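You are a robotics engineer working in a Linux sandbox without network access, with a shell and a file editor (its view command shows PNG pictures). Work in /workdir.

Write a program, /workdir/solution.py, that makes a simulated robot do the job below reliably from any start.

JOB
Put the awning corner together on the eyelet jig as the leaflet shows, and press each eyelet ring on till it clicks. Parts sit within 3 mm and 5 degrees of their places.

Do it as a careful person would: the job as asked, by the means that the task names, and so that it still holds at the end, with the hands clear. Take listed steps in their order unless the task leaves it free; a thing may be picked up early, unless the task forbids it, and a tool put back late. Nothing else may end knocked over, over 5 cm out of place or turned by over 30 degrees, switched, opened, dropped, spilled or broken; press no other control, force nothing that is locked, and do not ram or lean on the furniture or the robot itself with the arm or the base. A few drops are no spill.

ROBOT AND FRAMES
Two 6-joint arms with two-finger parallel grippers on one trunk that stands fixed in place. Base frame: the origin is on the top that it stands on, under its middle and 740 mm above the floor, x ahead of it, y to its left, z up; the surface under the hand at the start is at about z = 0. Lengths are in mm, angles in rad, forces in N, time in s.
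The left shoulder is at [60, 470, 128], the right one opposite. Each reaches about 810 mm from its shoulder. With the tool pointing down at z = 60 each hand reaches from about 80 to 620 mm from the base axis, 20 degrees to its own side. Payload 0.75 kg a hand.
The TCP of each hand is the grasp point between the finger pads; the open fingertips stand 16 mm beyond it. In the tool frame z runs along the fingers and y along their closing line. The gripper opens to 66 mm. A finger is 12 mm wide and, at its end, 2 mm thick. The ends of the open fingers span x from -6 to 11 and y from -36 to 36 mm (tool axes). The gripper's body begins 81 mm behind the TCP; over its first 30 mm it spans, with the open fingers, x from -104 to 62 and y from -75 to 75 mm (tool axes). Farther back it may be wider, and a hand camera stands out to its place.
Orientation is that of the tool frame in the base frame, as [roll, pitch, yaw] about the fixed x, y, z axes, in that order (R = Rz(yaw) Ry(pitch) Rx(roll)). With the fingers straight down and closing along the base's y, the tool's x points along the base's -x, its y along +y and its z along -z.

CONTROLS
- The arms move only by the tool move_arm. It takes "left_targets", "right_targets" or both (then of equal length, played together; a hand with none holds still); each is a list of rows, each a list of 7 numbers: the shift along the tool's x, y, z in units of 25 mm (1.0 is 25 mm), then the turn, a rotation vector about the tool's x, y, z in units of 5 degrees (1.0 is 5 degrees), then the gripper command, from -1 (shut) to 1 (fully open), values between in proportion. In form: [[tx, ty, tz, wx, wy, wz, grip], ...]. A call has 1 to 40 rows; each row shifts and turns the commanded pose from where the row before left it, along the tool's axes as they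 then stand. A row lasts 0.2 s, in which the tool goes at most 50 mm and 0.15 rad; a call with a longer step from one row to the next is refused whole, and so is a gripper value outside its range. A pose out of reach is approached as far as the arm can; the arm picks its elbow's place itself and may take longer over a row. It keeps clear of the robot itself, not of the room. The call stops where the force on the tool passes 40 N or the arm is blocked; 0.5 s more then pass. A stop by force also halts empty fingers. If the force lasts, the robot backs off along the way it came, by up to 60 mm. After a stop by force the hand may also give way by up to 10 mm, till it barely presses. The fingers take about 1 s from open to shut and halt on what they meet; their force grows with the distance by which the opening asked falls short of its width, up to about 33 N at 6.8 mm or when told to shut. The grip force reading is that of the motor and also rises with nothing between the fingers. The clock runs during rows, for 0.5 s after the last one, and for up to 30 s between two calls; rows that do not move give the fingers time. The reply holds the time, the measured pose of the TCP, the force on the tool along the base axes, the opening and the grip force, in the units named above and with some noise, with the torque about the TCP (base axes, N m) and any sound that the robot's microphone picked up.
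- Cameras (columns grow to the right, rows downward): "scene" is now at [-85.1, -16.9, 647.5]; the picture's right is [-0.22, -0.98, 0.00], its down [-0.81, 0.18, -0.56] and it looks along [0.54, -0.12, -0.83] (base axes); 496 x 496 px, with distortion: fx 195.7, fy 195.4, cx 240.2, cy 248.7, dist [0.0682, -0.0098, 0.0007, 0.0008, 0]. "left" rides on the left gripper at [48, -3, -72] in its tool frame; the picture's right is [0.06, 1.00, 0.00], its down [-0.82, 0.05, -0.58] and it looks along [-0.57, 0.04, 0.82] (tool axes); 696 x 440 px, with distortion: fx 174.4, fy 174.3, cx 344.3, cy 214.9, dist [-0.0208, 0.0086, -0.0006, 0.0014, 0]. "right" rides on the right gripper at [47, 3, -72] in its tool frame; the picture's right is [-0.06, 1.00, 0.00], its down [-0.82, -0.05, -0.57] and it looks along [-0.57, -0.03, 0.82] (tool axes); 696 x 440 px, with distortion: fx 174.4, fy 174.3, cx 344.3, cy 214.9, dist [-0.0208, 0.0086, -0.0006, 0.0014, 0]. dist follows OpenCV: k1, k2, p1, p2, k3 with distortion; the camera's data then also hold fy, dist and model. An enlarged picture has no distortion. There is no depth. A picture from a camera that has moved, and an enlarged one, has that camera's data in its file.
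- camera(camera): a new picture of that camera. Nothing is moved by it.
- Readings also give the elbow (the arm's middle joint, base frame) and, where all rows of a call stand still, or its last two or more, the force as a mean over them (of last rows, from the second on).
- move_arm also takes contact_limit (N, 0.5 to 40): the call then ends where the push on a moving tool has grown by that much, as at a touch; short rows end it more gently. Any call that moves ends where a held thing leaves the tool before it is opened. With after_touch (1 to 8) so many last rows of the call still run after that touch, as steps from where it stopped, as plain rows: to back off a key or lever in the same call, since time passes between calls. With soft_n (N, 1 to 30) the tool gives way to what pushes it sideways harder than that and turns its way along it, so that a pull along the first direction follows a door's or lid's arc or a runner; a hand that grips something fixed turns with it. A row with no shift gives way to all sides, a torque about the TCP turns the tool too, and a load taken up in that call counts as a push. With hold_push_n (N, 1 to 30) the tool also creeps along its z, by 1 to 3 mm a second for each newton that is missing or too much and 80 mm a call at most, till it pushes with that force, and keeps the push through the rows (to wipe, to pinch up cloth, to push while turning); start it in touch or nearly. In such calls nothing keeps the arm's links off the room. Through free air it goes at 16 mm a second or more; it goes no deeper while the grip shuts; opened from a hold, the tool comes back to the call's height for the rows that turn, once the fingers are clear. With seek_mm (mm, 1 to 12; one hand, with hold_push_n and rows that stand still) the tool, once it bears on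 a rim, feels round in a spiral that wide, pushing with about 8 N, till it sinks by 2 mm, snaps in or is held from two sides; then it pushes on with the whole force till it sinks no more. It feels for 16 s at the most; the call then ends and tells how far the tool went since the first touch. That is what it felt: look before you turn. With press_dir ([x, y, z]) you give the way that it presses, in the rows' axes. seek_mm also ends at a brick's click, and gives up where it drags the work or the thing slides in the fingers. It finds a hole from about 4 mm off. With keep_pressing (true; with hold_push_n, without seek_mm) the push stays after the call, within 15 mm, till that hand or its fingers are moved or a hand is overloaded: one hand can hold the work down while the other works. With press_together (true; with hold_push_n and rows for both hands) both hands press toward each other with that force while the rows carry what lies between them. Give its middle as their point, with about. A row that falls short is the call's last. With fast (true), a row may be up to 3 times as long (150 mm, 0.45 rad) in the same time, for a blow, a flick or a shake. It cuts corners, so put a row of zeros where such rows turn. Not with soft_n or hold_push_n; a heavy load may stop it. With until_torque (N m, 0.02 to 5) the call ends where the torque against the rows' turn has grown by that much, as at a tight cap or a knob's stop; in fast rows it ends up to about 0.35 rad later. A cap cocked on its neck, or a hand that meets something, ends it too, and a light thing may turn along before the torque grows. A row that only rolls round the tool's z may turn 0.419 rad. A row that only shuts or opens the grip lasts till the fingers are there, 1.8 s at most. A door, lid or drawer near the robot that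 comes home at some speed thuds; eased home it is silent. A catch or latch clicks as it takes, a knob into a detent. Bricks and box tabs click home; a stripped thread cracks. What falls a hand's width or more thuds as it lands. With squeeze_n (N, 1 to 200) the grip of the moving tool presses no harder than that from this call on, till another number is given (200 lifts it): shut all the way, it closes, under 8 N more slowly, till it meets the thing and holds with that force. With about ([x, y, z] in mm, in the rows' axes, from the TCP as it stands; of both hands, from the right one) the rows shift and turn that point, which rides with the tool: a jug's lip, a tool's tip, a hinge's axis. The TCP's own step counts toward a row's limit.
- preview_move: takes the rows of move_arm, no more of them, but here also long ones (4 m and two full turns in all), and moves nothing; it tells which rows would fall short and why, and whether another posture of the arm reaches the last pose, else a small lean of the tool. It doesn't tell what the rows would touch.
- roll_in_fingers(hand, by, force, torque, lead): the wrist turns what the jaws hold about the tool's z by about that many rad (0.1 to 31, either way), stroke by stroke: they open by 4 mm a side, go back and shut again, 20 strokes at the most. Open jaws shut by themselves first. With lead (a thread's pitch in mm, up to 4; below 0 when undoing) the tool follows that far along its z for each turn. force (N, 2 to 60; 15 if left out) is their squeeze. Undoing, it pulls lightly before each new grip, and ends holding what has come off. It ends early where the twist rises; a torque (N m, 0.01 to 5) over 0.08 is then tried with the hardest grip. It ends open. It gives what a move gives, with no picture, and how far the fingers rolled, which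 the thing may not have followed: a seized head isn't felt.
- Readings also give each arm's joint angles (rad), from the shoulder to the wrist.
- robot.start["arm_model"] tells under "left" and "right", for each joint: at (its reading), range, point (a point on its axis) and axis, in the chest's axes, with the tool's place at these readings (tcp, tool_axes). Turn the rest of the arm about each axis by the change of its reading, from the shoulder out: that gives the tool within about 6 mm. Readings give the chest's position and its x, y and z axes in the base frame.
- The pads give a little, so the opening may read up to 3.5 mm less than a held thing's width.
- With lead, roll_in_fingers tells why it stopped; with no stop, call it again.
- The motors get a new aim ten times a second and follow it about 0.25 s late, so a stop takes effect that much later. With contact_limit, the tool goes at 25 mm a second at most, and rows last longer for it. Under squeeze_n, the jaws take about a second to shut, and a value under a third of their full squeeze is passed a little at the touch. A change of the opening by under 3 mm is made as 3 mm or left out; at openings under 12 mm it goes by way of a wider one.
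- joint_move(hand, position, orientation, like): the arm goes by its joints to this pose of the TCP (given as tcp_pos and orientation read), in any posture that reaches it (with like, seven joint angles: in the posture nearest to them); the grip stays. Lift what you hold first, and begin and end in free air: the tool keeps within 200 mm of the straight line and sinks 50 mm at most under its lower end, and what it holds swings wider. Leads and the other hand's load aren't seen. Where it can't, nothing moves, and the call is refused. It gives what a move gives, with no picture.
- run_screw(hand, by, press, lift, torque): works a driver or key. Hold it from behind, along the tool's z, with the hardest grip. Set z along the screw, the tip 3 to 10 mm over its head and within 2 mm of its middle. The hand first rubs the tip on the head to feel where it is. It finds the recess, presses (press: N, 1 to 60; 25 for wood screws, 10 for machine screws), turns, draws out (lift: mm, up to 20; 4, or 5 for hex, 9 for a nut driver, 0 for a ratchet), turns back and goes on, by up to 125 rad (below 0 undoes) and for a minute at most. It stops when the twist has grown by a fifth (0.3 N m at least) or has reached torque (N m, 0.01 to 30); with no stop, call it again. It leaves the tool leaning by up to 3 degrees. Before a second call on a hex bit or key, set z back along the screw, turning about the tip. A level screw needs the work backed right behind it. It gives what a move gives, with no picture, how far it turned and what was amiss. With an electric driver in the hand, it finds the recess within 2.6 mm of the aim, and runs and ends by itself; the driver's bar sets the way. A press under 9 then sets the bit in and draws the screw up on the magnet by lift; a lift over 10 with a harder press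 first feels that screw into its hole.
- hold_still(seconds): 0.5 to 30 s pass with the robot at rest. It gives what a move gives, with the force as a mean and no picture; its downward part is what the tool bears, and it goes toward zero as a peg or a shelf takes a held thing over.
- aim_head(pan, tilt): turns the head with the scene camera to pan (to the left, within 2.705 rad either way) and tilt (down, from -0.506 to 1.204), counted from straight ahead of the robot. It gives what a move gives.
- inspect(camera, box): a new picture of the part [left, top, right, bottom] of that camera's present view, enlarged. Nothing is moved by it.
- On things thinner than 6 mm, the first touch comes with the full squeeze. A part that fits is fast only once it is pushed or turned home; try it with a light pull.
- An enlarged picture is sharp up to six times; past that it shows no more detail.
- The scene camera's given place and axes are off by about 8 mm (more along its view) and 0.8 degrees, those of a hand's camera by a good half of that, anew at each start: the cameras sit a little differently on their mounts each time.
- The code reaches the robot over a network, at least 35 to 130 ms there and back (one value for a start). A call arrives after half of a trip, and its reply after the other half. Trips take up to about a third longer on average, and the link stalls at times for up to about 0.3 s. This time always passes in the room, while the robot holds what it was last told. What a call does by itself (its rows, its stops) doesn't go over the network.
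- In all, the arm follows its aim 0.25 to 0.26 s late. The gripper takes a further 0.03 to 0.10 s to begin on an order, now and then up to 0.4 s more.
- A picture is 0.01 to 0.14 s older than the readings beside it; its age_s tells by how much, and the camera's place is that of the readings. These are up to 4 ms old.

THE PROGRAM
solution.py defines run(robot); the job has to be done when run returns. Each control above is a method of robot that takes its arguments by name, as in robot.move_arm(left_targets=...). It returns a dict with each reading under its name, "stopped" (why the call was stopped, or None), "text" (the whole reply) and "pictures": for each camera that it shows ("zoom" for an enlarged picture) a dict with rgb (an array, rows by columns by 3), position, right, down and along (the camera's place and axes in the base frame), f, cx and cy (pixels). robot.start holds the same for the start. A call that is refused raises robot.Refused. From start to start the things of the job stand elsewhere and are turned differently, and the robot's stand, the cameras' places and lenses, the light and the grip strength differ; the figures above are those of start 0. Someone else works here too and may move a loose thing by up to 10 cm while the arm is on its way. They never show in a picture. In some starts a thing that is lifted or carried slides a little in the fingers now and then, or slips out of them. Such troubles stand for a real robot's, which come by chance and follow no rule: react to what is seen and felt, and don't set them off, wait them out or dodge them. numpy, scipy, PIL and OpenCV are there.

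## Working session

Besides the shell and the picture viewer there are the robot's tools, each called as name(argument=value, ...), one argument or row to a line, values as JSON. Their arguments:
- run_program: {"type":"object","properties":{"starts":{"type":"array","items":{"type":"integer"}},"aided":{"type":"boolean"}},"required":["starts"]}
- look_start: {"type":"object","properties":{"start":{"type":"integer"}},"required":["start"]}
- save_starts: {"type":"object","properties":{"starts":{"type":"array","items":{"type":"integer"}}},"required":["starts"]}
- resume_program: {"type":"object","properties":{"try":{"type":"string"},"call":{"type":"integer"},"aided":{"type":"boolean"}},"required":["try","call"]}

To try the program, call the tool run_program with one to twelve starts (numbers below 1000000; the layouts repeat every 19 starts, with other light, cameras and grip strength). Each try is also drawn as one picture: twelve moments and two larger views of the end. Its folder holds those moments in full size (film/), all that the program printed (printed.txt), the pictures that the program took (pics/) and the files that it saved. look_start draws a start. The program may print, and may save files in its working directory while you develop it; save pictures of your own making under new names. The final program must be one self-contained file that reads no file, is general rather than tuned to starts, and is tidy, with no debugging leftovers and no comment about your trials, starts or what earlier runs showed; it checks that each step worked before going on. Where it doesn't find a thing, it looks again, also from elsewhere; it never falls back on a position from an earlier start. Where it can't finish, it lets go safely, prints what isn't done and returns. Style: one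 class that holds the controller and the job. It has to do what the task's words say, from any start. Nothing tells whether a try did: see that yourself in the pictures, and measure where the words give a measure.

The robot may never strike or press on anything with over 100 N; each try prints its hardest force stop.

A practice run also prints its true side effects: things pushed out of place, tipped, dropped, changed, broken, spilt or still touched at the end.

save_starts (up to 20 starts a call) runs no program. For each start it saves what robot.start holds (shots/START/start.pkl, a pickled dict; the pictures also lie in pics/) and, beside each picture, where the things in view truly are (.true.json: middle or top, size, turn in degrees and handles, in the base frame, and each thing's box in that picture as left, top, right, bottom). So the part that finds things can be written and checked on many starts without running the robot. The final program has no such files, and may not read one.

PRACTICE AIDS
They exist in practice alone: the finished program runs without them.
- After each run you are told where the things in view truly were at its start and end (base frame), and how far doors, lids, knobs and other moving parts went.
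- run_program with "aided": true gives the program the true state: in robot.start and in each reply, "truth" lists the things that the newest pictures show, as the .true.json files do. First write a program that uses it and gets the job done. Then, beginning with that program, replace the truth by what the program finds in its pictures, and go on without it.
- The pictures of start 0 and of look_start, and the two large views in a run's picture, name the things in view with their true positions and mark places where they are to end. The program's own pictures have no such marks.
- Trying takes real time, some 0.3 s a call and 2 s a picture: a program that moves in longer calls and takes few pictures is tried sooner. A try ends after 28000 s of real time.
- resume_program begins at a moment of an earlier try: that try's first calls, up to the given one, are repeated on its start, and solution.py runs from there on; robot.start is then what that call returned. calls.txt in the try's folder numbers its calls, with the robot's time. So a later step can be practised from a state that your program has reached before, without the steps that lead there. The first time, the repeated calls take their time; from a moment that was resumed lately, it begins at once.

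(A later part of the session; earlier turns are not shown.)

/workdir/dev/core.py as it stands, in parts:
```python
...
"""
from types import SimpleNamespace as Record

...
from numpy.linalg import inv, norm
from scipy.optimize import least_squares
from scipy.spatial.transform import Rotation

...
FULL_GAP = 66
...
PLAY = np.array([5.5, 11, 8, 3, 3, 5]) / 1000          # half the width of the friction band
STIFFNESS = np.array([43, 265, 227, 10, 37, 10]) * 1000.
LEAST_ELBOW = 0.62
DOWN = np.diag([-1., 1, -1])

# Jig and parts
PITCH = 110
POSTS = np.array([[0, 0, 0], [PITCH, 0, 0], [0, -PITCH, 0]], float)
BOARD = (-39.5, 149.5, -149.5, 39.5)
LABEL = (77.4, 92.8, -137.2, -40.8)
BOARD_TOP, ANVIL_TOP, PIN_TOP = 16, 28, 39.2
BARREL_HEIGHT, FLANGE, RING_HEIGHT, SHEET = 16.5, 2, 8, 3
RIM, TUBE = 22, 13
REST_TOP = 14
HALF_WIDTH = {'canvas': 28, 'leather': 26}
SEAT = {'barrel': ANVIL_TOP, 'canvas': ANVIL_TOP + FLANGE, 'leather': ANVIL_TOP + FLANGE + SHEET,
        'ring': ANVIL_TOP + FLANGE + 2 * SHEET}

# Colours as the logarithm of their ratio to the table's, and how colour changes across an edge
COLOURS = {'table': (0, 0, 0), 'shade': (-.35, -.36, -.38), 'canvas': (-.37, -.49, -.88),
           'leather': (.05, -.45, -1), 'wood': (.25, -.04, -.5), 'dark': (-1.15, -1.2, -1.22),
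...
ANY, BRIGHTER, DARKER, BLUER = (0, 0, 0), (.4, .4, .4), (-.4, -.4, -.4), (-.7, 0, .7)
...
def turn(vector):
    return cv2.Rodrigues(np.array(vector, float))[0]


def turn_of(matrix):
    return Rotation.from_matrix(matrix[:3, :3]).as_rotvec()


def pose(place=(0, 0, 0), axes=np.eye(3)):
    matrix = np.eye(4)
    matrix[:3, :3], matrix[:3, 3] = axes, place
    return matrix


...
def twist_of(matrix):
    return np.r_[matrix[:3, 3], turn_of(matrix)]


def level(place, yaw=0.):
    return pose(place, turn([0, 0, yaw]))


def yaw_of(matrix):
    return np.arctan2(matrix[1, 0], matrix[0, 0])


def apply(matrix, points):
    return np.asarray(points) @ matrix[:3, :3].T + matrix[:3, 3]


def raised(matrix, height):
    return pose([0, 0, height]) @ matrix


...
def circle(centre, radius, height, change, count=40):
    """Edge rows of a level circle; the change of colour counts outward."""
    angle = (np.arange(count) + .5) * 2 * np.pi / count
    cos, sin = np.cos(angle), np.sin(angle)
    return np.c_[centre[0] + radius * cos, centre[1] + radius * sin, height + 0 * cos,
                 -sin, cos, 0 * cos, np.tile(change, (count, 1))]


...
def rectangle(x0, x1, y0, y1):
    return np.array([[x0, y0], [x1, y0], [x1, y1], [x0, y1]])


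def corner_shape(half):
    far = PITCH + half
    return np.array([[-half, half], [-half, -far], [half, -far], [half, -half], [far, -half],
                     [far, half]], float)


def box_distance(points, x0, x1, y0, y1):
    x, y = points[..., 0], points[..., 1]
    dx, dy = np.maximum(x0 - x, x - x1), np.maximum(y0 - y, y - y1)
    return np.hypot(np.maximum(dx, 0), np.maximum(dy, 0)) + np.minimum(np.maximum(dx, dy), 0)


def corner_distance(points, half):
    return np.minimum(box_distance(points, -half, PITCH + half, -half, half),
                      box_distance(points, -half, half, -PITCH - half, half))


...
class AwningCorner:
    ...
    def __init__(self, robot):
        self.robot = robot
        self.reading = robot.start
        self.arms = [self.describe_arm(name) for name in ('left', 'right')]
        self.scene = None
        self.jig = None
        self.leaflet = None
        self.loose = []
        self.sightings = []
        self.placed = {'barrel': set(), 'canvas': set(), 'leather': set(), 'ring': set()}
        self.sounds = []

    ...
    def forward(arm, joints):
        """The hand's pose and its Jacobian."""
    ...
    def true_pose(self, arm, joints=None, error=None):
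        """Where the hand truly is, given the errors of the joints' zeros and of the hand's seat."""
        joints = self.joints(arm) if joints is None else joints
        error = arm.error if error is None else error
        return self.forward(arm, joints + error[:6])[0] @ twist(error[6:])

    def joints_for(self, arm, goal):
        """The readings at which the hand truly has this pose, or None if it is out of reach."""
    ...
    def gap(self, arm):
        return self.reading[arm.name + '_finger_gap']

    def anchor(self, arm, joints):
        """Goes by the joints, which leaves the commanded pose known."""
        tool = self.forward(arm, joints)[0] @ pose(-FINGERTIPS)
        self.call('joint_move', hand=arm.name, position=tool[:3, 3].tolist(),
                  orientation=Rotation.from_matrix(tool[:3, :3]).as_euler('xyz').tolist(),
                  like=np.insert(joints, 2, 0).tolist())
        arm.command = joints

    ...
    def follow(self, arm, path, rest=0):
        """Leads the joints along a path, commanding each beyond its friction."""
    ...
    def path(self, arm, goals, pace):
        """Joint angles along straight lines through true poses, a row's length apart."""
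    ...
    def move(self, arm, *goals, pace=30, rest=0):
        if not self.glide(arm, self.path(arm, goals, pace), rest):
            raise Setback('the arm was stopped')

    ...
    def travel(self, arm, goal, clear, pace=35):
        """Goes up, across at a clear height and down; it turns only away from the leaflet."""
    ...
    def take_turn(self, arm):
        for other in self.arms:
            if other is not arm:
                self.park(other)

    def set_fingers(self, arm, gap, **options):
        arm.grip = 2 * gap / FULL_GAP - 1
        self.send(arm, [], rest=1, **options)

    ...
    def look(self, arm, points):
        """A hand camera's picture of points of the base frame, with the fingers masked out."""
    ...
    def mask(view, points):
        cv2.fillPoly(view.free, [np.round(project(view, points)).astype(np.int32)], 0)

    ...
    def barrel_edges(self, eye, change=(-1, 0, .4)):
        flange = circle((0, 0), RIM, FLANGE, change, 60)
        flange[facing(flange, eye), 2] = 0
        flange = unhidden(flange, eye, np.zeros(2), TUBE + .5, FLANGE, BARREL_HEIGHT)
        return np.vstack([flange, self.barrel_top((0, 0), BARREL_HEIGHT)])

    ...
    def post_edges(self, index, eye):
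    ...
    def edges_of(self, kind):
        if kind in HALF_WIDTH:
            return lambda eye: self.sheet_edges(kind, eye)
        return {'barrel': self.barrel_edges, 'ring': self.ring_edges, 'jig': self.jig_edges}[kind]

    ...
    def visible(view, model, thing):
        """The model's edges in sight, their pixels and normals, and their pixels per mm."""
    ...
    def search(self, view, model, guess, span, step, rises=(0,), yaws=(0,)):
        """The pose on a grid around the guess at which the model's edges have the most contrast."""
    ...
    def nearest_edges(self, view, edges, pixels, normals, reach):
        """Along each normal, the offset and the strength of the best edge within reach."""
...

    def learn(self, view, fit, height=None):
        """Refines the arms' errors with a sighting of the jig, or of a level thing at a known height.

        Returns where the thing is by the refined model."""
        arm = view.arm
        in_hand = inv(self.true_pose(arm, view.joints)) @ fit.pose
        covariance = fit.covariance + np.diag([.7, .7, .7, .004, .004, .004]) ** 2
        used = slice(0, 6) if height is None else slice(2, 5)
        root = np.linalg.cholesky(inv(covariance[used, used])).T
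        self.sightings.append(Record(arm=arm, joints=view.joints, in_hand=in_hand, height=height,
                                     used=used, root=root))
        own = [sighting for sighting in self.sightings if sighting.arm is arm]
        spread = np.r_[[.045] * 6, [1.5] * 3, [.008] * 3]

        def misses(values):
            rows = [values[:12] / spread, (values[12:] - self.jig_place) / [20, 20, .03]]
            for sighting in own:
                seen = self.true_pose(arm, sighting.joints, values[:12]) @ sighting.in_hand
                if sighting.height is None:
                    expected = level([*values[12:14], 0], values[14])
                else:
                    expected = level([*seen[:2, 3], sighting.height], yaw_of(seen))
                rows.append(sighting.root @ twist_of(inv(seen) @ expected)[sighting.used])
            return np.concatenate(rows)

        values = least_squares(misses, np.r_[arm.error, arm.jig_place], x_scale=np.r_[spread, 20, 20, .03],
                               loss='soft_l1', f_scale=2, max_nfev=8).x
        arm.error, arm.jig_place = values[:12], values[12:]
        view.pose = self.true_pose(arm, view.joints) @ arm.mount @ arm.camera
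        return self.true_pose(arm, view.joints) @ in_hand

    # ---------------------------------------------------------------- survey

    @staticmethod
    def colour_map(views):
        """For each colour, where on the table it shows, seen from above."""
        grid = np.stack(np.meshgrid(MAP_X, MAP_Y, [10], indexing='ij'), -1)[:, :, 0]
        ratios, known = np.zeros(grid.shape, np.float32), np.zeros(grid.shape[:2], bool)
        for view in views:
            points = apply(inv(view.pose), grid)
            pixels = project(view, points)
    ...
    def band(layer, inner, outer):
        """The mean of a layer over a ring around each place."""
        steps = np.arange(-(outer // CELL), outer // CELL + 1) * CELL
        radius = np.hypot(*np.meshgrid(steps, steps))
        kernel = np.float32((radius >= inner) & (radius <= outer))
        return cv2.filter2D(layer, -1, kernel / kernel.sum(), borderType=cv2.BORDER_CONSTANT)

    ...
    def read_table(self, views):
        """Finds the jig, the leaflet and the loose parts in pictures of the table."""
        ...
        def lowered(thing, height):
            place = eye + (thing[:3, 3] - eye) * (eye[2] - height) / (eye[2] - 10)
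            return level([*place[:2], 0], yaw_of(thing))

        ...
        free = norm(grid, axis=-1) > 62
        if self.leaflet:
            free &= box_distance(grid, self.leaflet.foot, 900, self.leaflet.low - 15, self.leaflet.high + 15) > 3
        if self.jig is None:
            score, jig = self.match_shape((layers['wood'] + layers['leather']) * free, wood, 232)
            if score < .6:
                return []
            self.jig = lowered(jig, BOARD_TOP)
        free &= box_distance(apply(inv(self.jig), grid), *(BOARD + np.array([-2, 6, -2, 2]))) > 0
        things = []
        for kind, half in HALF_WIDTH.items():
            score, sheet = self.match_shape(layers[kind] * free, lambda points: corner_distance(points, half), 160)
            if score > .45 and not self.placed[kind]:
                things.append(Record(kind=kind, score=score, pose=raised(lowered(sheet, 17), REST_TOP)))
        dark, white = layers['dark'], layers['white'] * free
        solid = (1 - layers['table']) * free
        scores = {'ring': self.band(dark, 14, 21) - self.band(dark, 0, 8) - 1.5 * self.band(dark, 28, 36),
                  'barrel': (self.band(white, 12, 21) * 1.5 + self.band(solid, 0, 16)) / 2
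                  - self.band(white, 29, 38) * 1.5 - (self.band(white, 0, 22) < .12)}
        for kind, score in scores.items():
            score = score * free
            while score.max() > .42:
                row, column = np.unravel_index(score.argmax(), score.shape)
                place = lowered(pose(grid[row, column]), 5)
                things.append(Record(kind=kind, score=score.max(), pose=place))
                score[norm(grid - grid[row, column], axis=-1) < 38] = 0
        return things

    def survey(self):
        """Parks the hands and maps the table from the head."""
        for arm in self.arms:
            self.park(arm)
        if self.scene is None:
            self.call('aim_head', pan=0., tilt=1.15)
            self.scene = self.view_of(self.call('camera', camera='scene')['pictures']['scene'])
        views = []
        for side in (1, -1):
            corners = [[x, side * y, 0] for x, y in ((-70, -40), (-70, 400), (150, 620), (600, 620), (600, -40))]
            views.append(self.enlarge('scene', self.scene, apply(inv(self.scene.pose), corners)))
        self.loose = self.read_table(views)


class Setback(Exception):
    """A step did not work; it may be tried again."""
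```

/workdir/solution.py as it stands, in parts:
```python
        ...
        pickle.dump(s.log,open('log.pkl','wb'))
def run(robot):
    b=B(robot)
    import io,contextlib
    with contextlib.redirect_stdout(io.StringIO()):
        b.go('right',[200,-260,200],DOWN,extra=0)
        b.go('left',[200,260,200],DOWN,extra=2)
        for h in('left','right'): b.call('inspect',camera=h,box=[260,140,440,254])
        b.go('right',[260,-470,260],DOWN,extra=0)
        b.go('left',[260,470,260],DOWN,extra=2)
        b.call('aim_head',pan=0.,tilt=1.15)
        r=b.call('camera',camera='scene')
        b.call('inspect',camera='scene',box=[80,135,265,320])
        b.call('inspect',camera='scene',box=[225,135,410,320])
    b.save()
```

View /workdir/dev/a.png

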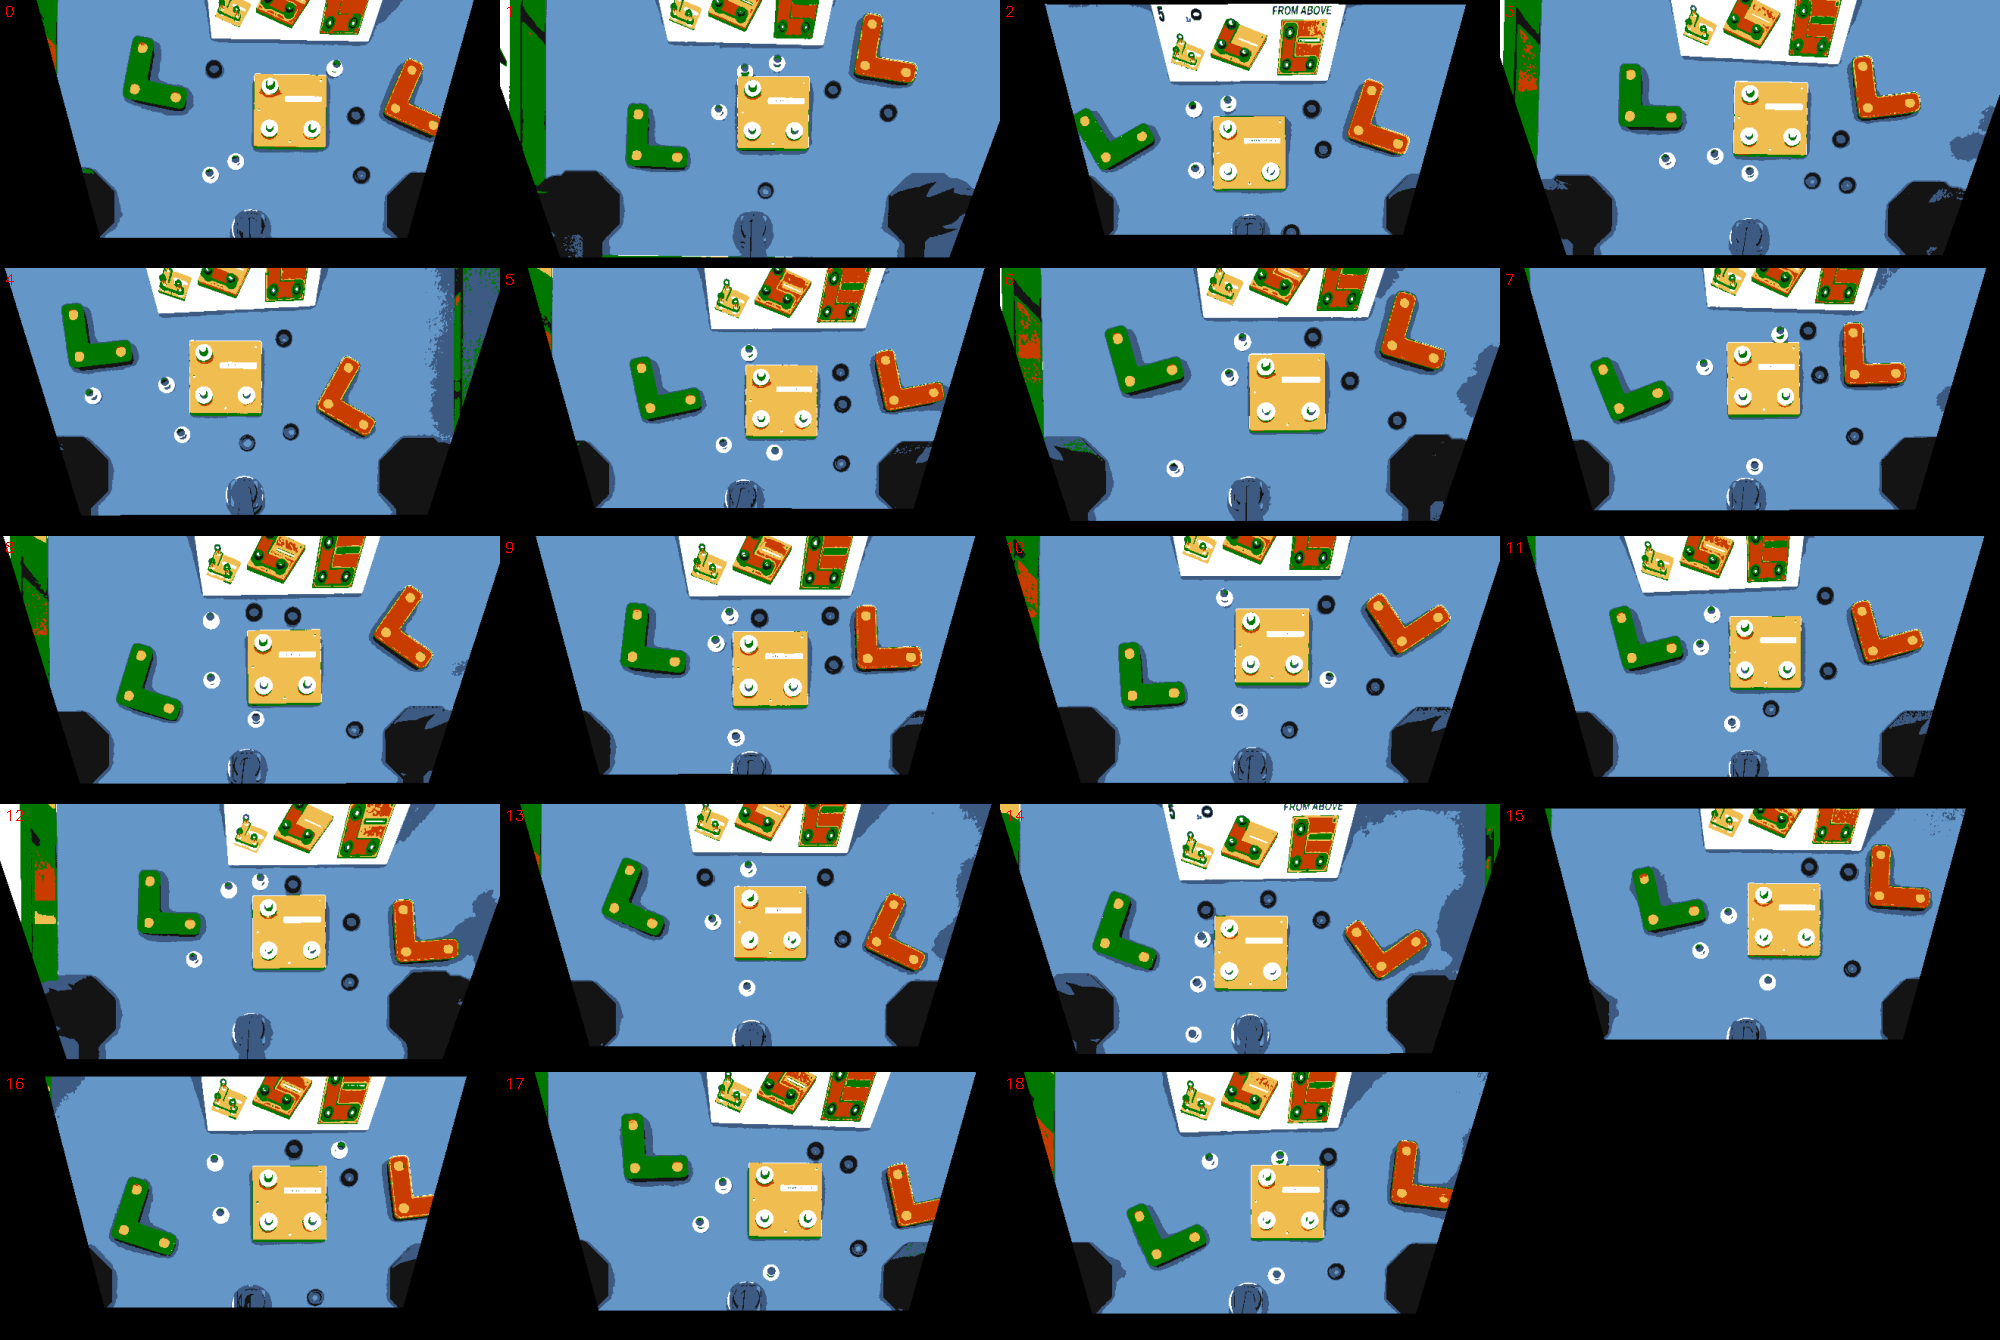

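```bash
cd /workdir && python3 - <<'E'
s=open('dev/core.py').read()
a=s.index("    def learn(self");b=s.index("    # ---------------------------------------------------------------- survey")
s=s[:a]+'''    def learn(self, view, fit, height=None):
        """Refines the arm's errors with a sighting of the jig, or of a level thing at a known height.

        Returns where the thing is by the refined model."""
        arm = view.arm
        in_hand = inv(self.true_pose(arm, view.joints)) @ fit.pose
        used = slice(0, 6) if height is None else slice(2, 5)
        noise = (fit.covariance + np.diag([.7, .7, .7, .004, .004, .004]) ** 2)[used, used]
        own = slice(0, 12) if arm is self.arms[0] else slice(12, 24)

        def misses(state):
            seen = self.true_pose(arm, view.joints, state[own]) @ in_hand
            if height is None:
                return twist_of(inv(seen) @ level([*state[24:26], 0], state[26]))
            return twist_of(inv(seen) @ level([*seen[:2, 3], height], yaw_of(seen)))[used]

        state = prior = np.r_[self.arms[0].error, self.arms[1].error, self.jig[:2, 3], yaw_of(self.jig)]
        for _ in range(3):
            miss = misses(state)
            slope = np.array([misses(state + nudge) - miss for nudge in np.eye(27) * 1e-5]).T / 1e-5
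            surprise, weight = miss + slope @ (prior - state), inv(slope @ self.doubt @ slope.T + noise)
            gain = self.doubt @ slope.T @ weight
            state = prior - gain @ surprise
        if surprise @ weight @ surprise < 60:
            self.doubt = self.doubt - gain @ slope @ self.doubt
            self.arms[0].error, self.arms[1].error = state[:12], state[12:24]
            self.jig = level([*state[24:26], 0], state[26])
        view.pose = self.true_pose(arm, view.joints) @ arm.mount @ arm.camera
        return self.true_pose(arm, view.joints) @ in_hand

    def sight_jig(self, arm, span=6):
        """The jig's pose as this hand now sees it, or None."""
        corners = rectangle(*(BOARD + np.array([-1, 1, -1, 1]) * (span + 4)))
        view = self.look(arm, apply(self.jig, np.c_[corners, [20] * 4]))
        step = max(2, span / 14)
        guess = self.search(view, self.jig_edges, self.jig, span, step, rises=np.linspace(-.4, .4, 5) * span,
                            yaws=np.linspace(-1, 1, 5) * span / 600)
        spread = np.r_[[span / 2] * 3, [.015 + span / 900] * 3]
        fit = self.fit(view, self.jig_edges, guess, spread, (2 * step, 1.5 * step, step, 1.6, 1, .7, .7))
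        return self.learn(view, fit) if fit.share > .55 and fit.count > 60 else None

    def within_reach(self, arm, goal):
        """The pose, drawn toward the arm's shoulder as far as is needed to reach it with ease."""
        inward = np.r_[arm.points[0, :2] - goal[:2, 3], 0]
        for back in range(0, 300, 15):
            near = pose(inward / norm(inward) * back) @ goal
            if self.reaches(arm, near):
                return near
        raise Setback('a pose is out of reach')

    def calibrate_arm(self, arm):
        """Looks at the fingers and at the jig from several sides."""
        self.take_turn(arm)
        good, seen_fingers = 0, False
        for shift, height, yaw in ((0, 170, 0), (-20, 110, -50), (20, 110, 35), (0, 140, -20), (30, 180, 15)):
            middle = apply(self.jig, [55, -55, height]) + [10 + shift, 40 * arm.side, 0]
            goal = level(middle, np.radians(yaw) * arm.side) @ pose(axes=DOWN)
            self.travel(arm, self.within_reach(arm, goal), 110)
            seen_fingers = seen_fingers or self.calibrate_camera(arm)
            if seen_fingers and self.sight_jig(arm, (64, 30, 14)[good]) is not None:
                good += 1
            if good == 3:
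                return
        raise Setback(f'the {arm.name} hand could not find its bearings')

'''+s[b:]
s=s.replace("        self.sightings = []\n","        self.scene_shift = np.eye(4)\n        self.doubt = np.diag(np.r_[([.045] * 6 + [1.5] * 3 + [.008] * 3) * 2, 12, 12, .03] ** 2)\n")
s=s.replace("from scipy.optimize import least_squares\n","")
a=s.index("        dark, white = layers['dark']");b=s.index("        for kind, score in scores.items()")
s=s[:a]+'''        dark, white = layers['dark'] + .6 * layers['shade'], layers['white'] * free
        around = self.band(np.maximum(layers['table'] + layers['shade'], on_jig), 29, 38)
        scores = {'ring': self.band(dark, 14, 21) - self.band(layers['dark'], 0, 8) - self.band(dark, 28, 36),
                  'barrel': .75 * self.band(white, 12, 21) + .5 * self.band((1 - layers['table']) * free, 0, 16)
                  - (self.band(white, 0, 22) < .12) - 2 * (1 - around)}
'''+s[b:]
s=s.replace("""        free &= box_distance(apply(inv(self.jig), grid), *(BOARD + np.array([-2, 6, -2, 2]))) > 0
""","""        on_jig = box_distance(apply(inv(self.jig), grid), *(BOARD + np.array([-4, 6, -4, 4]))) < 0
        free &= ~on_jig
""")
s=s.replace("""            score = score * free
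            while score.max() > .42:""","""            score = score * free * (around > .6)
            while score.max() > .35:""")
s=s.replace("""        self.loose = self.read_table(views)
""","""            views[-1].pose = self.scene_shift @ views[-1].pose
        self.loose = self.read_table(views)

    # ---------------------------------------------------------------- planning

    def reaches(self, arm, *goals):
        solutions = (self.joints_for(arm, goal) for goal in goals)
        return all(joints is not None and joints[2] > LEAST_ELBOW for joints in solutions)

    def room_at(self, points, without=None):
        \"\"\"How far points of the table are from the jig and from the loose parts.\"\"\"
        room = box_distance(apply(inv(self.jig), points), *BOARD)
        for thing in self.loose:
            if thing is not without:
                local = apply(inv(thing.pose), points)
                room = np.minimum(room, corner_distance(local, HALF_WIDTH[thing.kind])
                                  if thing.kind in HALF_WIDTH else norm(local[..., :2], axis=-1) - RIM)
        return room

    def awkwardness(self, arm, hand, gap=None, thing=None):
        \"\"\"The cost of a hand's pose: a twisted wrist, and want of room for its body and fingers.\"\"\"
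        body = apply(hand, HAND_BODY)
        room = norm(body[:, :2] - POLE, axis=1) - POLE_RADIUS
        if self.leaflet:
            face = self.leaflet.foot + LEAFLET_LEAN * body[:, 2]
            room = np.minimum(room, np.max([face - body[:, 0], self.leaflet.low - body[:, 1],
                                            body[:, 1] - self.leaflet.high], 0))
        cost = max(0, 45 - room.min()) ** 2 / 60 + abs(self.joints_for(arm, hand)[5]) ** 2
        if gap:
            tips = apply(hand, [[x, side * (gap / 2 + 5), 0] for x in (-7, 9) for side in (1, -1)])
            cost += max(0, 20 - self.room_at(tips, thing).min()) ** 2 / 12
        return cost

    def upright_grasp(self, arm, place, gap=None, thing=None):
        \"\"\"The cost and pose of the best turn of a hand that points straight down at a place.\"\"\"
        if not self.reaches(arm, self.facing_out(arm, place), raised(self.facing_out(arm, place), 35)):
            return np.inf, None
        hands = [self.facing_out(arm, place, np.radians(turned)) for turned in range(-160, 161, 16)]
        return min(((self.awkwardness(arm, hand, gap, thing), hand) for hand in hands
                    if self.joints_for(arm, hand) is not None), key=lambda option: option[0])

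    @staticmethod
    def facing_out(arm, place, turned=0.):
        out = place[:2] - arm.points[0, :2]
        return level(place, np.arctan2(out[1], out[0]) + turned) @ pose(axes=DOWN)

    def seat(self, kind, index=0):
        return self.jig @ pose(POSTS[index] + [0, 0, SEAT[kind]])

    def handover_spot(self, thing):
        \"\"\"A free place on the table that both hands reach.\"\"\"
        spots = np.array([[x, y, 0] for x in range(90, 420, 12) for y in range(-160, 161, 12)], float)
        room = np.minimum(self.room_at(spots, thing), norm(spots[:, :2] - POLE, axis=1) - 95)
        far = np.max([norm(spots[:, :2] - arm.points[0, :2], axis=1) for arm in self.arms], 0)
        for spot in spots[np.argsort(far - 6 * np.minimum(room, 50))][:60]:
            if all(self.reaches(arm, self.facing_out(arm, spot + [0, 0, 45])) for arm in self.arms):
                return spot
        raise Setback('no place for a handover')

    def plan_round(self, kind):
        \"\"\"Which hand takes which barrel or ring to which post; a post of None means a handover.\"\"\"
        things = [thing for thing in self.loose if thing.kind == kind][:3 - len(self.placed[kind])]
        posts = [index for index in range(3) if index not in self.placed[kind]]
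        if not things:
            raise Setback(f'no {kind} in sight')
        pick = {(id(thing), arm.name): self.upright_grasp(arm, thing.pose[:3, 3], OPENING[kind], thing)[0]
                for thing in things for arm in self.arms}
        put = {(index, arm.name): self.upright_grasp(arm, self.seat(kind, index)[:3, 3] + [0, 0, 5])[0]
               for index in posts for arm in self.arms}

        def route(thing, index):
            options = []
            for arm in self.arms:
                way = norm(thing.pose[:2, 3] - self.seat(kind, index)[:2, 3]) / 100
                stretch = max(norm(end[:2, 3] - arm.points[0, :2])
                              for end in (thing.pose, self.seat(kind, index))) / 100
                cost = pick[id(thing), arm.name] + way + stretch
                options += [(cost + put[index, arm.name], arm, thing, index), (cost + 60, arm, thing, None)]
            return min(options, key=lambda option: option[0])

        plans = [[route(*pair) for pair in zip(things, order)] for order in permutations(posts, len(things))]
        plan = min(plans, key=lambda steps: sum(min(step[0], 1000) for step in steps))
        cost, *step = min(plan, key=lambda step: step[0] - 3 * (not step[1].parked))
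        if cost == np.inf:
            raise Setback(f'a {kind} is out of reach')
        return step

    def plan_sheet(self, thing):
        \"\"\"The hand, and its pose in the sheet's frame, that serve both to take it and to lay it.\"\"\"
        options = []
        for arm, leg, flip, lean in product(self.arms, (0, -np.pi / 2), (0, np.pi), (0, -10, 10, -20, 20)):
            grasp = (level((0, 0, 0), leg) @ level((SHEET_GRIP, 0, -2.5), flip)
                     @ pose(axes=turn([0, np.radians(lean), 0]) @ DOWN))
            take, lay = thing.pose @ grasp, self.seat(thing.kind) @ grasp
            if self.reaches(arm, take, raised(take, 45), lay, raised(lay, 35)):
                cost = self.awkwardness(arm, take, FULL_GAP, thing) + self.awkwardness(arm, lay)
                options.append((cost + abs(lean) / 2.5 + flip, arm, grasp))
        if not options:
            raise Setback(f'the {thing.kind} is out of reach')
        return min(options, key=lambda option: option[0])[1:]

    # ---------------------------------------------------------------- taking parts

    def sight_part(self, arm, thing, span):
        \"\"\"Finds a loose part near where it is expected and notes its pose.\"\"\"
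        sheet = thing.kind in HALF_WIDTH
        extent = rectangle(-28, 138, -138, 28) if sheet else rectangle(-RIM, RIM, -RIM, RIM)
        extent = extent + np.sign(extent) * (span + 4)
        view = self.look(arm, apply(thing.pose, [[*corner, z] for corner in extent for z in (0, 15)]))
        model, step = self.edges_of(thing.kind), max(1.2, span / 16)
        guess = self.search(view, model, thing.pose, span, step, rises=np.array([-.2, 0, .2]) * span,
                            yaws=np.linspace(-1, 1, 9) * span / 400 if sheet else (0,))
        fit = self.fit(view, model, guess, [4, 4, 4, .02, .02, .03 if sheet else 1e-4],
                       (1.5 * step, step, 1, .7, .7))
        if fit.share < .55 or fit.count < 40:
            raise Setback(f'the {thing.kind} is not where it was')
        seen = self.learn(view, fit, thing.height)
        thing.pose = level(seen[:3, 3], yaw_of(seen))

    def take(self, arm, thing, grasp):
        \"\"\"Picks a part up; grasp is the hand's pose in the part's frame.\"\"\"
        kind = thing.kind
        self.take_turn(arm)
        arm.grip = 2 * OPENING[kind] / FULL_GAP - 1
        self.travel(arm, self.within_reach(arm, raised(thing.pose @ grasp, 70)), 85)
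        self.sight_part(arm, thing, 36)
        self.move(arm, raised(thing.pose @ grasp, 28), rest=2)
        self.sight_part(arm, thing, 8)
        goal = thing.pose @ grasp
        self.move(arm, raised(goal, 17), pace=12)
        self.settle(arm, raised(goal, 15), across=.8, height=3)
        self.move(arm, raised(goal, 2), pace=8)
        self.settle(arm, goal, across=.8, height=.8)
        self.set_fingers(arm, 0, squeeze_n=SQUEEZE[kind])
        self.send(arm, [], rest=2)
        arm.held = Record(kind=kind, pose=inv(self.true_pose(arm)) @ thing.pose)
        arm.held.pose[1, 3] = inv(grasp)[1, 3]
        self.loose.remove(thing)
        self.check_hold(arm)
        self.move(arm, raised(self.true_pose(arm), 20), pace=10)
        self.check_hold(arm)

    def check_hold(self, arm):
        if not -4.5 < self.gap(arm) - WIDTH[arm.held.kind] < 2.5:
            raise Setback(f'the {arm.held.kind} is not in the fingers')

    def release(self, arm):
        self.set_fingers(arm, OPENING[arm.held.kind])
        self.send(arm, [], rest=1)
        arm.held = None
        self.move(arm, raised(self.true_pose(arm), 32), pace=12, rest=2)

    def sight_held(self, arm, view):
        \"\"\"Measures how the part sits in the fingers, and masks it out of the picture.\"\"\"
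        kind, hand = arm.held.kind, self.true_pose(arm, view.joints)
        sheet = kind in HALF_WIDTH
        model = (lambda eye: self.barrel_edges(eye, ANY)) if kind == 'barrel' else self.edges_of(kind)
        guess = self.search(view, model, hand @ arm.held.pose, 3, 1, rises=(-3, -1.5, 0, 1.5, 3))
        fit = self.fit(view, model, guess, [2, 2, 2, .04, .04, .02 if sheet else 1e-4], (1.6, 1.2, 1, .7, .7))
        if fit.share < .5:
            raise Setback(f'the {kind} has shifted in the fingers')
        arm.held.pose = inv(hand) @ fit.pose
        if sheet:
            shape = np.c_[corner_shape(HALF_WIDTH[kind] + 2), np.zeros(6)]
        else:
            shape = circle((0, 0), RIM + 1.5, 0, ANY)[:, :3]
        for height in (0, SHEET if sheet else RING_HEIGHT if kind == 'ring' else FLANGE):
            self.mask(view, apply(inv(view.pose) @ fit.pose, shape + [0, 0, height]))

    # ---------------------------------------------------------------- fitting parts

    def lower(self, arm, hand, entry):
        \"\"\"Lowers the held part from just over the posts toward a hand's pose; tells how short it stays.\"\"\"
        self.move(arm, raised(hand, entry + 6), pace=12)
        self.settle(arm, raised(hand, entry + 3.5))
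        here = self.true_pose(arm)
        self.follow(arm, self.path(arm, [raised(here, hand[2, 3] - here[2, 3] - 2.5)], 3), rest=1)
        return self.true_pose(arm)[2, 3] - hand[2, 3]

    def aim_round(self, arm, index, upright):
        \"\"\"Sees the held part and its post in one picture; returns the hand's pose that seats it.\"\"\"
        kind = arm.held.kind
        aside = raised(upright, ENTRY[kind] + 20) @ pose([-32, 0, 0])
        if self.joints_for(arm, aside) is None:
            aside = raised(upright, ENTRY[kind] + 24) @ pose([-16, 0, 0])
        self.travel(arm, aside, aside[2, 3], pace=25)
        self.check_hold(arm)
        box = np.c_[rectangle(-28, 28, -28, 28), np.full(4, 6)]
        view = self.look(arm, np.vstack([apply(self.seat(kind, index), box),
                                         apply(self.true_pose(arm) @ arm.held.pose, box)]))
        self.sight_held(arm, view)
        seat = self.sight_post(view, kind, index)
        return pose(seat - upright[:3, :3] @ arm.held.pose[:3, 3], upright[:3, :3])

    def sight_post(self, view, kind, index):
        shift = POSTS[index] + [0, 0, PIN_TOP]

        def model(eye):
            edges = self.post_edges(index, eye + shift)
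            edges[:, :3] -= shift
            return edges

        guess = self.search(view, model, self.jig @ pose(shift), 5, .8)
        fit = self.fit(view, model, guess, [3, 3, .8, .003, .003, 1e-4], (1.2, 1, .7, .7))
        if fit.share < .5:
            raise Setback('a post is not to be seen')
        return apply(fit.pose, [0, 0, SEAT[kind] - PIN_TOP])

    def fit_round(self, arm, index):
        kind = arm.held.kind
        upright = self.upright_grasp(arm, self.seat(kind, index)[:3, 3] + [0, 0, TIP_HEIGHT[kind]])[1]
        for miss in PECKS:
            hand = pose([*miss, 0]) @ self.aim_round(arm, index, upright)
            if self.lower(arm, hand, ENTRY[kind]) < ENTRY[kind] - 3:
                break
        else:
            raise Setback(f'the {kind} does not go onto its post')
        if kind == 'ring':
            self.press(arm)
        self.release(arm)
        self.placed[kind].add(index)

    def press(self, arm):
        for force in (8, 14, 20, 26, 32):
            joints = self.joints(arm)
            push = self.forward(arm, joints + arm.error[:6])[1][2] * -force / STIFFNESS
            goal = joints + arm.sag + push + np.sign(push) * PLAY * [0, 1, 1, 0, 0, 0]
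            goal[[0, 3, 5]] = arm.command[[0, 3, 5]]
            self.send(arm, np.linspace(arm.command, goal, 4)[1:], rest=2)
        self.send(arm, np.linspace(arm.command, self.joints(arm) + arm.sag, 5)[1:], rest=1)

    def set_down(self, arm, spot):
        upright = self.upright_grasp(arm, spot + [0, 0, TIP_HEIGHT[arm.held.kind]], OPENING[arm.held.kind])[1]
        self.travel(arm, raised(upright, 25), 62, pace=25)
        self.check_hold(arm)
        self.lower(arm, upright, 3)
        self.loose.insert(0, Record(kind=arm.held.kind, pose=level(spot), height=0))
        self.release(arm)

    def place_round(self, kind):
        arm, thing, index = self.plan_round(kind)
        spot = self.handover_spot(thing) if index is None else None
        hand = self.upright_grasp(arm, thing.pose[:3, 3] + [0, 0, TIP_HEIGHT[kind]], OPENING[kind], thing)[1]
        self.take(arm, thing, inv(thing.pose) @ hand)
        if index is None:
            self.set_down(arm, spot)
        else:
            self.fit_round(arm, index)

    def place_sheet(self, kind):
        thing = next((thing for thing in self.loose if thing.kind == kind), None)
        if thing is None:
            raise Setback(f'no {kind} in sight')
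        arm, grasp = self.plan_sheet(thing)
        self.take_turn(arm)
        arm.grip = 1.
        self.travel(arm, raised(self.seat(kind) @ grasp, 34), 85)
        jig = self.sight_jig(arm)
        if jig is None:
            raise Setback('the jig is not to be seen')
        offset = inv(self.jig) @ jig
        self.take(arm, thing, grasp)
        for miss in PECKS:
            seat = self.jig @ offset @ pose([0, 0, SEAT[kind]])
            over = raised(seat @ inv(arm.held.pose), ENTRY[kind] + 18)
            self.travel(arm, over, over[2, 3], pace=22)
            self.check_hold(arm)
            corners = np.c_[rectangle(-34, 144, -144, 34), np.zeros(4)]
            self.sight_held(arm, self.look(arm, apply(self.true_pose(arm) @ arm.held.pose, corners)))
            if self.lower(arm, pose([*miss, 0]) @ seat @ inv(arm.held.pose), ENTRY[kind]) < 5:
                break
        else:
            raise Setback(f'the {kind} does not go over the barrels')
        self.release(arm)
        self.placed[kind].add(0)

    def run(self):
        for arm in self.arms:
            self.anchor(arm, self.joints(arm) + arm.sag)
        self.survey()
        seen = self.jig
        for arm in self.arms:
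            self.calibrate_arm(arm)
        self.scene_shift = pose(apply(self.jig, [55, -55, 0]) - apply(seen, [55, -55, 0]))
        self.leaflet = None
        self.survey()
        while len(self.placed['barrel']) < 3:
            self.place_round('barrel')
        self.place_sheet('canvas')
        self.place_sheet('leather')
        while len(self.placed['ring']) < 3:
            self.place_round('ring')
        self.survey()
""")
s=s.replace("from types import","from itertools import permutations, product\nfrom types import")
s=s.replace("DOWN = np.diag([-1., 1, -1])\n","""DOWN = np.diag([-1., 1, -1])
HAND_BODY = np.array([[x, side * y, -97] for x, y in ((-107, 0), (-107, 40), (-50, 75), (0, 75), (45, 75), (60, 30))
                      for side in (1, -1)], float)
POLE, POLE_RADIUS = np.array([-15, 0]), 40
LEAFLET_LEAN = .34
""")
s=s.replace("\n# Colours as","""ENTRY = {kind: (PIN_TOP if kind == 'barrel' else ANVIL_TOP + BARREL_HEIGHT) - seat for kind, seat in SEAT.items()}

# Grasps
WIDTH = {'barrel': 2 * TUBE, 'ring': 2 * RIM, 'canvas': 56, 'leather': 52}
OPENING = {'barrel': 46, 'ring': 60, 'canvas': FULL_GAP, 'leather': FULL_GAP}
SQUEEZE = {'barrel': 20, 'ring': 200, 'canvas': 12, 'leather': 12}
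TIP_HEIGHT = {'barrel': 5, 'ring': 2}
SHEET_GRIP = 46
PECKS = [(0, 0), (0, 0), (1.5, 0), (-1.5, 0), (0, 1.5), (0, -1.5)]

# Colours as""")
s=s.replace("pose=raised(lowered(sheet, 17), REST_TOP))","height=REST_TOP,\n                                     pose=raised(lowered(sheet, 17), REST_TOP))")
s=s.replace("score=score.max(), pose=place)","score=score.max(), height=0, pose=place)")
s=s.replace("        self.loose.remove(thing)\n","        self.loose = [other for other in self.loose if other is not thing]\n")
s+='''

def run(robot):
    AwningCorner(robot).run()
'''
open('dev/core.py','w').write(s)
E
cat > dev/dbg.py <<'E'


import pickle, traceback, time as _time
np.set_printoptions(precision=2, suppress=True, linewidth=220)
_B = AwningCorner
class AwningCorner(_B):
    n = 0; nf = 0; log = []; fits = []; out = []
    def p(self, *a):
        self.out.append(f"[{self.n} t{self.reading['time_s']}] " + ' '.join(str(x) for x in a))
    def call(self, control, **k):
        self.n += 1
        r = _B.call(self, control, **k)
        self.log.append((self.n, control, k, {a: b for a, b in r.items() if a != 'pictures'}, [None if a.command is None else a.command.copy() for a in self.arms]))
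        known = ('left_', 'right_', 'chest', 'head pan', 'time_s', 'left joints', 'right joints')
        extra = [l for l in r['text'].split('\n') if not l.startswith(known)]
        if extra and control not in ('inspect', 'camera'): self.p('   TEXT', control, extra, r.get('stopped'))
        return r
    def state(self, arm):
        H = self.true_pose(arm)
        return f"{arm.name} at {H[:3,3]} tilt {np.degrees(H[:2,2])} F {self.reading[arm.name+'_contact_force']} gap {self.gap(arm)} {self.reading[arm.name+'_gripper_force']}"
    def settle(self, arm, goal, **k):
        n = self.n; a = goal[:3,3] - self.true_pose(arm)[:3,3]; _B.settle(self, arm, goal, **k); H = self.true_pose(arm)
        self.p('  settle', self.n - n, 'from', a, 'to', goal[:3,3] - H[:3,3], np.degrees(turn_of(goal @ inv(H))), 'sag', (arm.sag*1000).round())
    def fit(self, view, model, guess, spread, *a, **k):
        r = _B.fit(self, view, model, guess, spread, *a, **k)
        import sys; who = sys._getframe(1).f_code.co_name
        self.nf += 1
        self.p(f' fit{self.nf}', who, f'share {r.share:.2f} n {r.count}', 'at', r.pose[:3,3], 'tilt', np.degrees(r.pose[:2,2]), 'yaw', round(np.degrees(yaw_of(r.pose)),2), 'd', r.pose[:3,3]-guess[:3,3])
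        im = view.rgb[..., ::-1].copy(); im[view.free == 0] = im[view.free == 0] * .7 + np.array([60, 0, 0])
        e, px, nn, sc = self.visible(view, model, r.pose)
        if len(e):
            off, st = self.nearest_edges(view, e, px, nn, max(2.5, .7*np.median(sc)))
            for q, o, s in zip(px, off, st):
                cv2.circle(im, tuple(np.round(q*16).astype(int).tolist()), 16, (0,220,0) if abs(o) < .35*max(2.5, .7*np.median(sc)) and s > .015 else (0,0,255), -1, cv2.LINE_AA, 4)
        cv2.imwrite(f'fit{self.nf:03d}.jpg', im, [1, 92])
        self.fits.append(dict(n=self.n, who=who, jpg=cv2.imencode('.png', view.rgb)[1], f=view.f, centre=view.centre, pose=view.pose.copy(), free=cv2.imencode('.png', view.free)[1], guess=guess, fit=r.pose, share=r.share, placed={k: set(v) for k, v in self.placed.items()}, kind=self.kind, jig=self.jig, hand=self.true_pose(view.arm, view.joints)))
        return r
    kind = None
    def learn(self, view, fit, height=None):
        j = self.jig; e = view.arm.error.copy()
        r = _B.learn(self, view, fit, height)
        res = twist_of(inv(self.jig) @ r) if height is None else np.r_[0, 0, r[2,3]-height, r[:2,2], 0]
        self.p('  learn', 'REJECTED' if (e == view.arm.error).all() else '', 'res', res[:3], np.degrees(res[3:]), 'dq', np.degrees(view.arm.error[:6]).round(1), 'jig', self.jig[:2,3])
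        return r
    def calibrate_camera(self, arm):
        r = _B.calibrate_camera(self, arm); self.p('  mount', twist_of(arm.mount)[:3], np.degrees(twist_of(arm.mount)[3:])); return r
    def survey(self, *a):
        _B.survey(self, *a); self.p('SURVEY', self.jig[:2,3], self.leaflet, [(t.kind, t.pose[:2,3].round().tolist(), round(float(t.score),2)) for t in self.loose])
    def take(self, arm, thing, grasp):
        self.kind = thing.kind; H = thing.pose @ grasp
        self.p('TAKE', thing.kind, arm.name, thing.pose[:3,3], 'yaw', round(np.degrees(yaw_of(H @ pose(axes=DOWN)))), 'lean', np.degrees(H[:2,2]).round())
        _B.take(self, arm, thing, grasp); self.p('  took', self.state(arm))
    def check_hold(self, arm):
        self.p('  hold', self.gap(arm), self.reading[arm.name+'_gripper_force']); _B.check_hold(self, arm)
    def sight_held(self, arm, view):
        a = arm.held.pose.copy(); _B.sight_held(self, arm, view); d = twist_of(inv(a) @ arm.held.pose)
        self.p('  held', arm.held.pose[:3,3], 'change', d[:3], np.degrees(d[3:]))
    def lower(self, arm, hand, entry, *a, **k):
        r = _B.lower(self, arm, hand, entry, *a, **k); self.p('LOWER short', round(r,2), 'of', entry, 'side', self.true_pose(arm)[:2,3]-hand[:2,3], self.state(arm)); return r
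    def send(self, arm, commands, rest=0, **o):
        r = _B.send(self, arm, commands, rest, **o)
        if getattr(self, 'verbose', 0): self.p('    ', self.state(arm), self.reading.get(arm.name+'_mean force'))
        return r
    def press(self, arm, *a, **k):
        self.verbose = 1; r = _B.press(self, arm, *a, **k); self.verbose = 0; return r

def run(robot):
    j = AwningCorner(robot); t = _time.process_time()
    try:
        j.run()
    except Exception:
        j.p(traceback.format_exc()); print(traceback.format_exc()[-700:])
    print('placed', {k: len(v) for k, v in j.placed.items()}, 'cpu', round(_time.process_time()-t))
    open('trace.txt', 'w').write('\n'.join(j.out) + '\n')
    pickle.dump((j.log, j.fits, {k: v for k, v in robot.start.items() if k != 'pictures'}), open('log.pkl', 'wb'))
E
cat dev/core.py dev/dbg.py > solution.py; python3 dev/t1.py | cut -c1-260
```

```text
0 [267. -51.] 0 [  1. -16.  -6.]  c0.82(8,-10,-2) l0.76(-4,-0,-1) r1.00(0,-2) r1.00(6,-8) r0.98(1,1) b1.19(7,-6) b1.18(8,-5) b1.09(0,-5)
1 [264.  -7.] 0 [ -5. -16. -10.]  c0.83(-0,-20,2) l0.78(-5,-11,1) r0.99(-5,-6) r0.98(-4,-10) r0.87(2,-9) b1.12(-2,-15) b1.09(-4,-13) b0.85(0,-15)
2 [157.  56.] 0 [-7. -2. 10.]  c0.82(-8,-3,2) l0.77(-4,3,-1) r1.00(-7,3) r0.97(-5,2) r0.52(1,1) b1.16(-7,-2) b1.11(-9,1) b1.10(-8,0)
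3 [248.   1.] 0 [-21. -14.  -2.]  c0.86(-11,-7,0) l0.78(-24,-4,0) r0.99(-20,-3) r0.96(-20,-2) r0.91(-18,-2) r0.36(97,-341) b1.17(-15,-2) b1.15(-14,-2) b1.13(-11,-3)
4 [271. 120.] 0 [ 508. -174.  254.]  c0.83(10,10,1) l0.74(4,19,2) r0.98(4,15) r0.88(7,16) r0.81(8,13) b1.13(10,11) b1.08(10,10) b1.08(7,12)
5 [208. -27.] 0 [-10.  14.  16.]  c0.82(-4,8,0) l0.77(-6,28,1) r0.99(-7,22) r0.98(-5,21) r0.95(-1,22) b1.19(-1,16) b1.17(-2,13) b1.10(-8,16)
6 [236. -47.] 0 [ 27. -12.  18.]  c0.77(18,19,1) l0.79(22,-5,1) r1.00(15,-7) r1.00(20,-4) r0.98(25,-0) r0.39(191,-249) b1.15(9,12) b1.11(21,6) b1.10(24,6)
7 [267.  17.] 0 [-1. 14. 22.]  c0.81(1,11,-1) l0.80(5,18,-1) r1.00(1,17) r0.98(2,17) r0.98(5,17) b1.13(7,10) b1.10(2,12) b1.07(1,15)
8 [216. -35.] 0 [ 3.  4. 20.]  c0.82(-4,7,2) l0.79(5,10,0) r0.99(0,12) r0.99(-0,11) r0.92(1,9) b1.15(-2,8) b1.14(-1,10) b1.11(-0,13)
9 [212.   1.] 0 [ -1. -16.   8.]  c0.80(-3,4,-2) l0.80(-3,-8,-2) r1.00(-2,-7) r1.00(-4,-4) r0.98(-5,-8) b1.17(-7,-2) b1.10(-2,-1) b1.08(-3,-3)
10 [271.  -3.] 0 [  7. -18.   0.]  c0.83(3,-9,0) l0.79(5,-13,-2) r1.00(6,-11) r0.99(3,-10) r0.91(2,-7) b1.17(5,-8) b1.10(4,-11) b1.09(5,-8)
11 [252.  13.] 0 [-16.   7.  13.]  c0.81(-11,1,2) l0.77(-13,15,1) r0.99(-14,12) r0.98(-8,11) r0.93(-9,9) b1.20(-6,5) b1.12(-12,4) b1.11(-12,7)
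12 [224. -51.] 0 [  9. -12.   2.]  c0.86(5,-6,2) l0.79(13,-1,1) r1.00(11,-2) r0.97(7,-2) r0.96(10,-3) r0.39(304,-182) b1.15(6,-6) b1.10(7,-4) b1.10(8,-2)
13 [248.   1.] 0 [-21.  -6.  -2.]  c0.81(-18,-12,2) l0.77(-17,2,1) r0.99(-21,-1) r0.99(-20,-8) r0.97(-16,0) r0.41(-38,-260) r0.36(149,-116) b1.20(-11,-6) b1.09(-21,-5) b1.09(-17,-8)
14 [168.  52.] 0 [ 424. -238.  196.]  c0.82(6,-5,-1) l0.79(2,-1,0) r0.98(2,-3) r0.97(4,-4) r0.96(4,-4) b1.18(6,-3) b1.14(6,-4) b1.09(4,-4)
15 [256. -35.] 0 [-15.   6.  12.]  c0.81(-9,9,0) l0.81(-14,17,3) r1.00(-12,13) r0.99(-13,11) r0.97(-8,13) r0.35(125,-66) b1.21(-5,9) b1.16(-5,8) b1.14(-9,9)
16 [216. -51.] 0 [  3. -12.   6.]  c0.80(-3,-0,-2) l0.59(2,-5,-2) r1.00(3,-5) r0.98(2,-3) r0.80(-3,-4) r0.35(175,594) b1.16(1,-2) b1.13(2,-0) b1.09(1,-3)
17 [224. -39.] 0 [10. -4. 12.]  c0.84(13,9,-2) l0.64(5,7,-1) r1.00(6,8) r0.98(8,7) r0.94(4,11) b1.17(7,8) b1.13(9,9) b1.12(9,8)
18 [220. -47.] 0 [ 4. -7.  7.]  c0.83(4,-2,-1) l0.84(2,1,-2) r0.96(2,1) r0.96(2,-1) r0.93(2,3) b1.20(4,0) b1.10(4,-0) b0.98(5,-1)
1.1276001930236816
```

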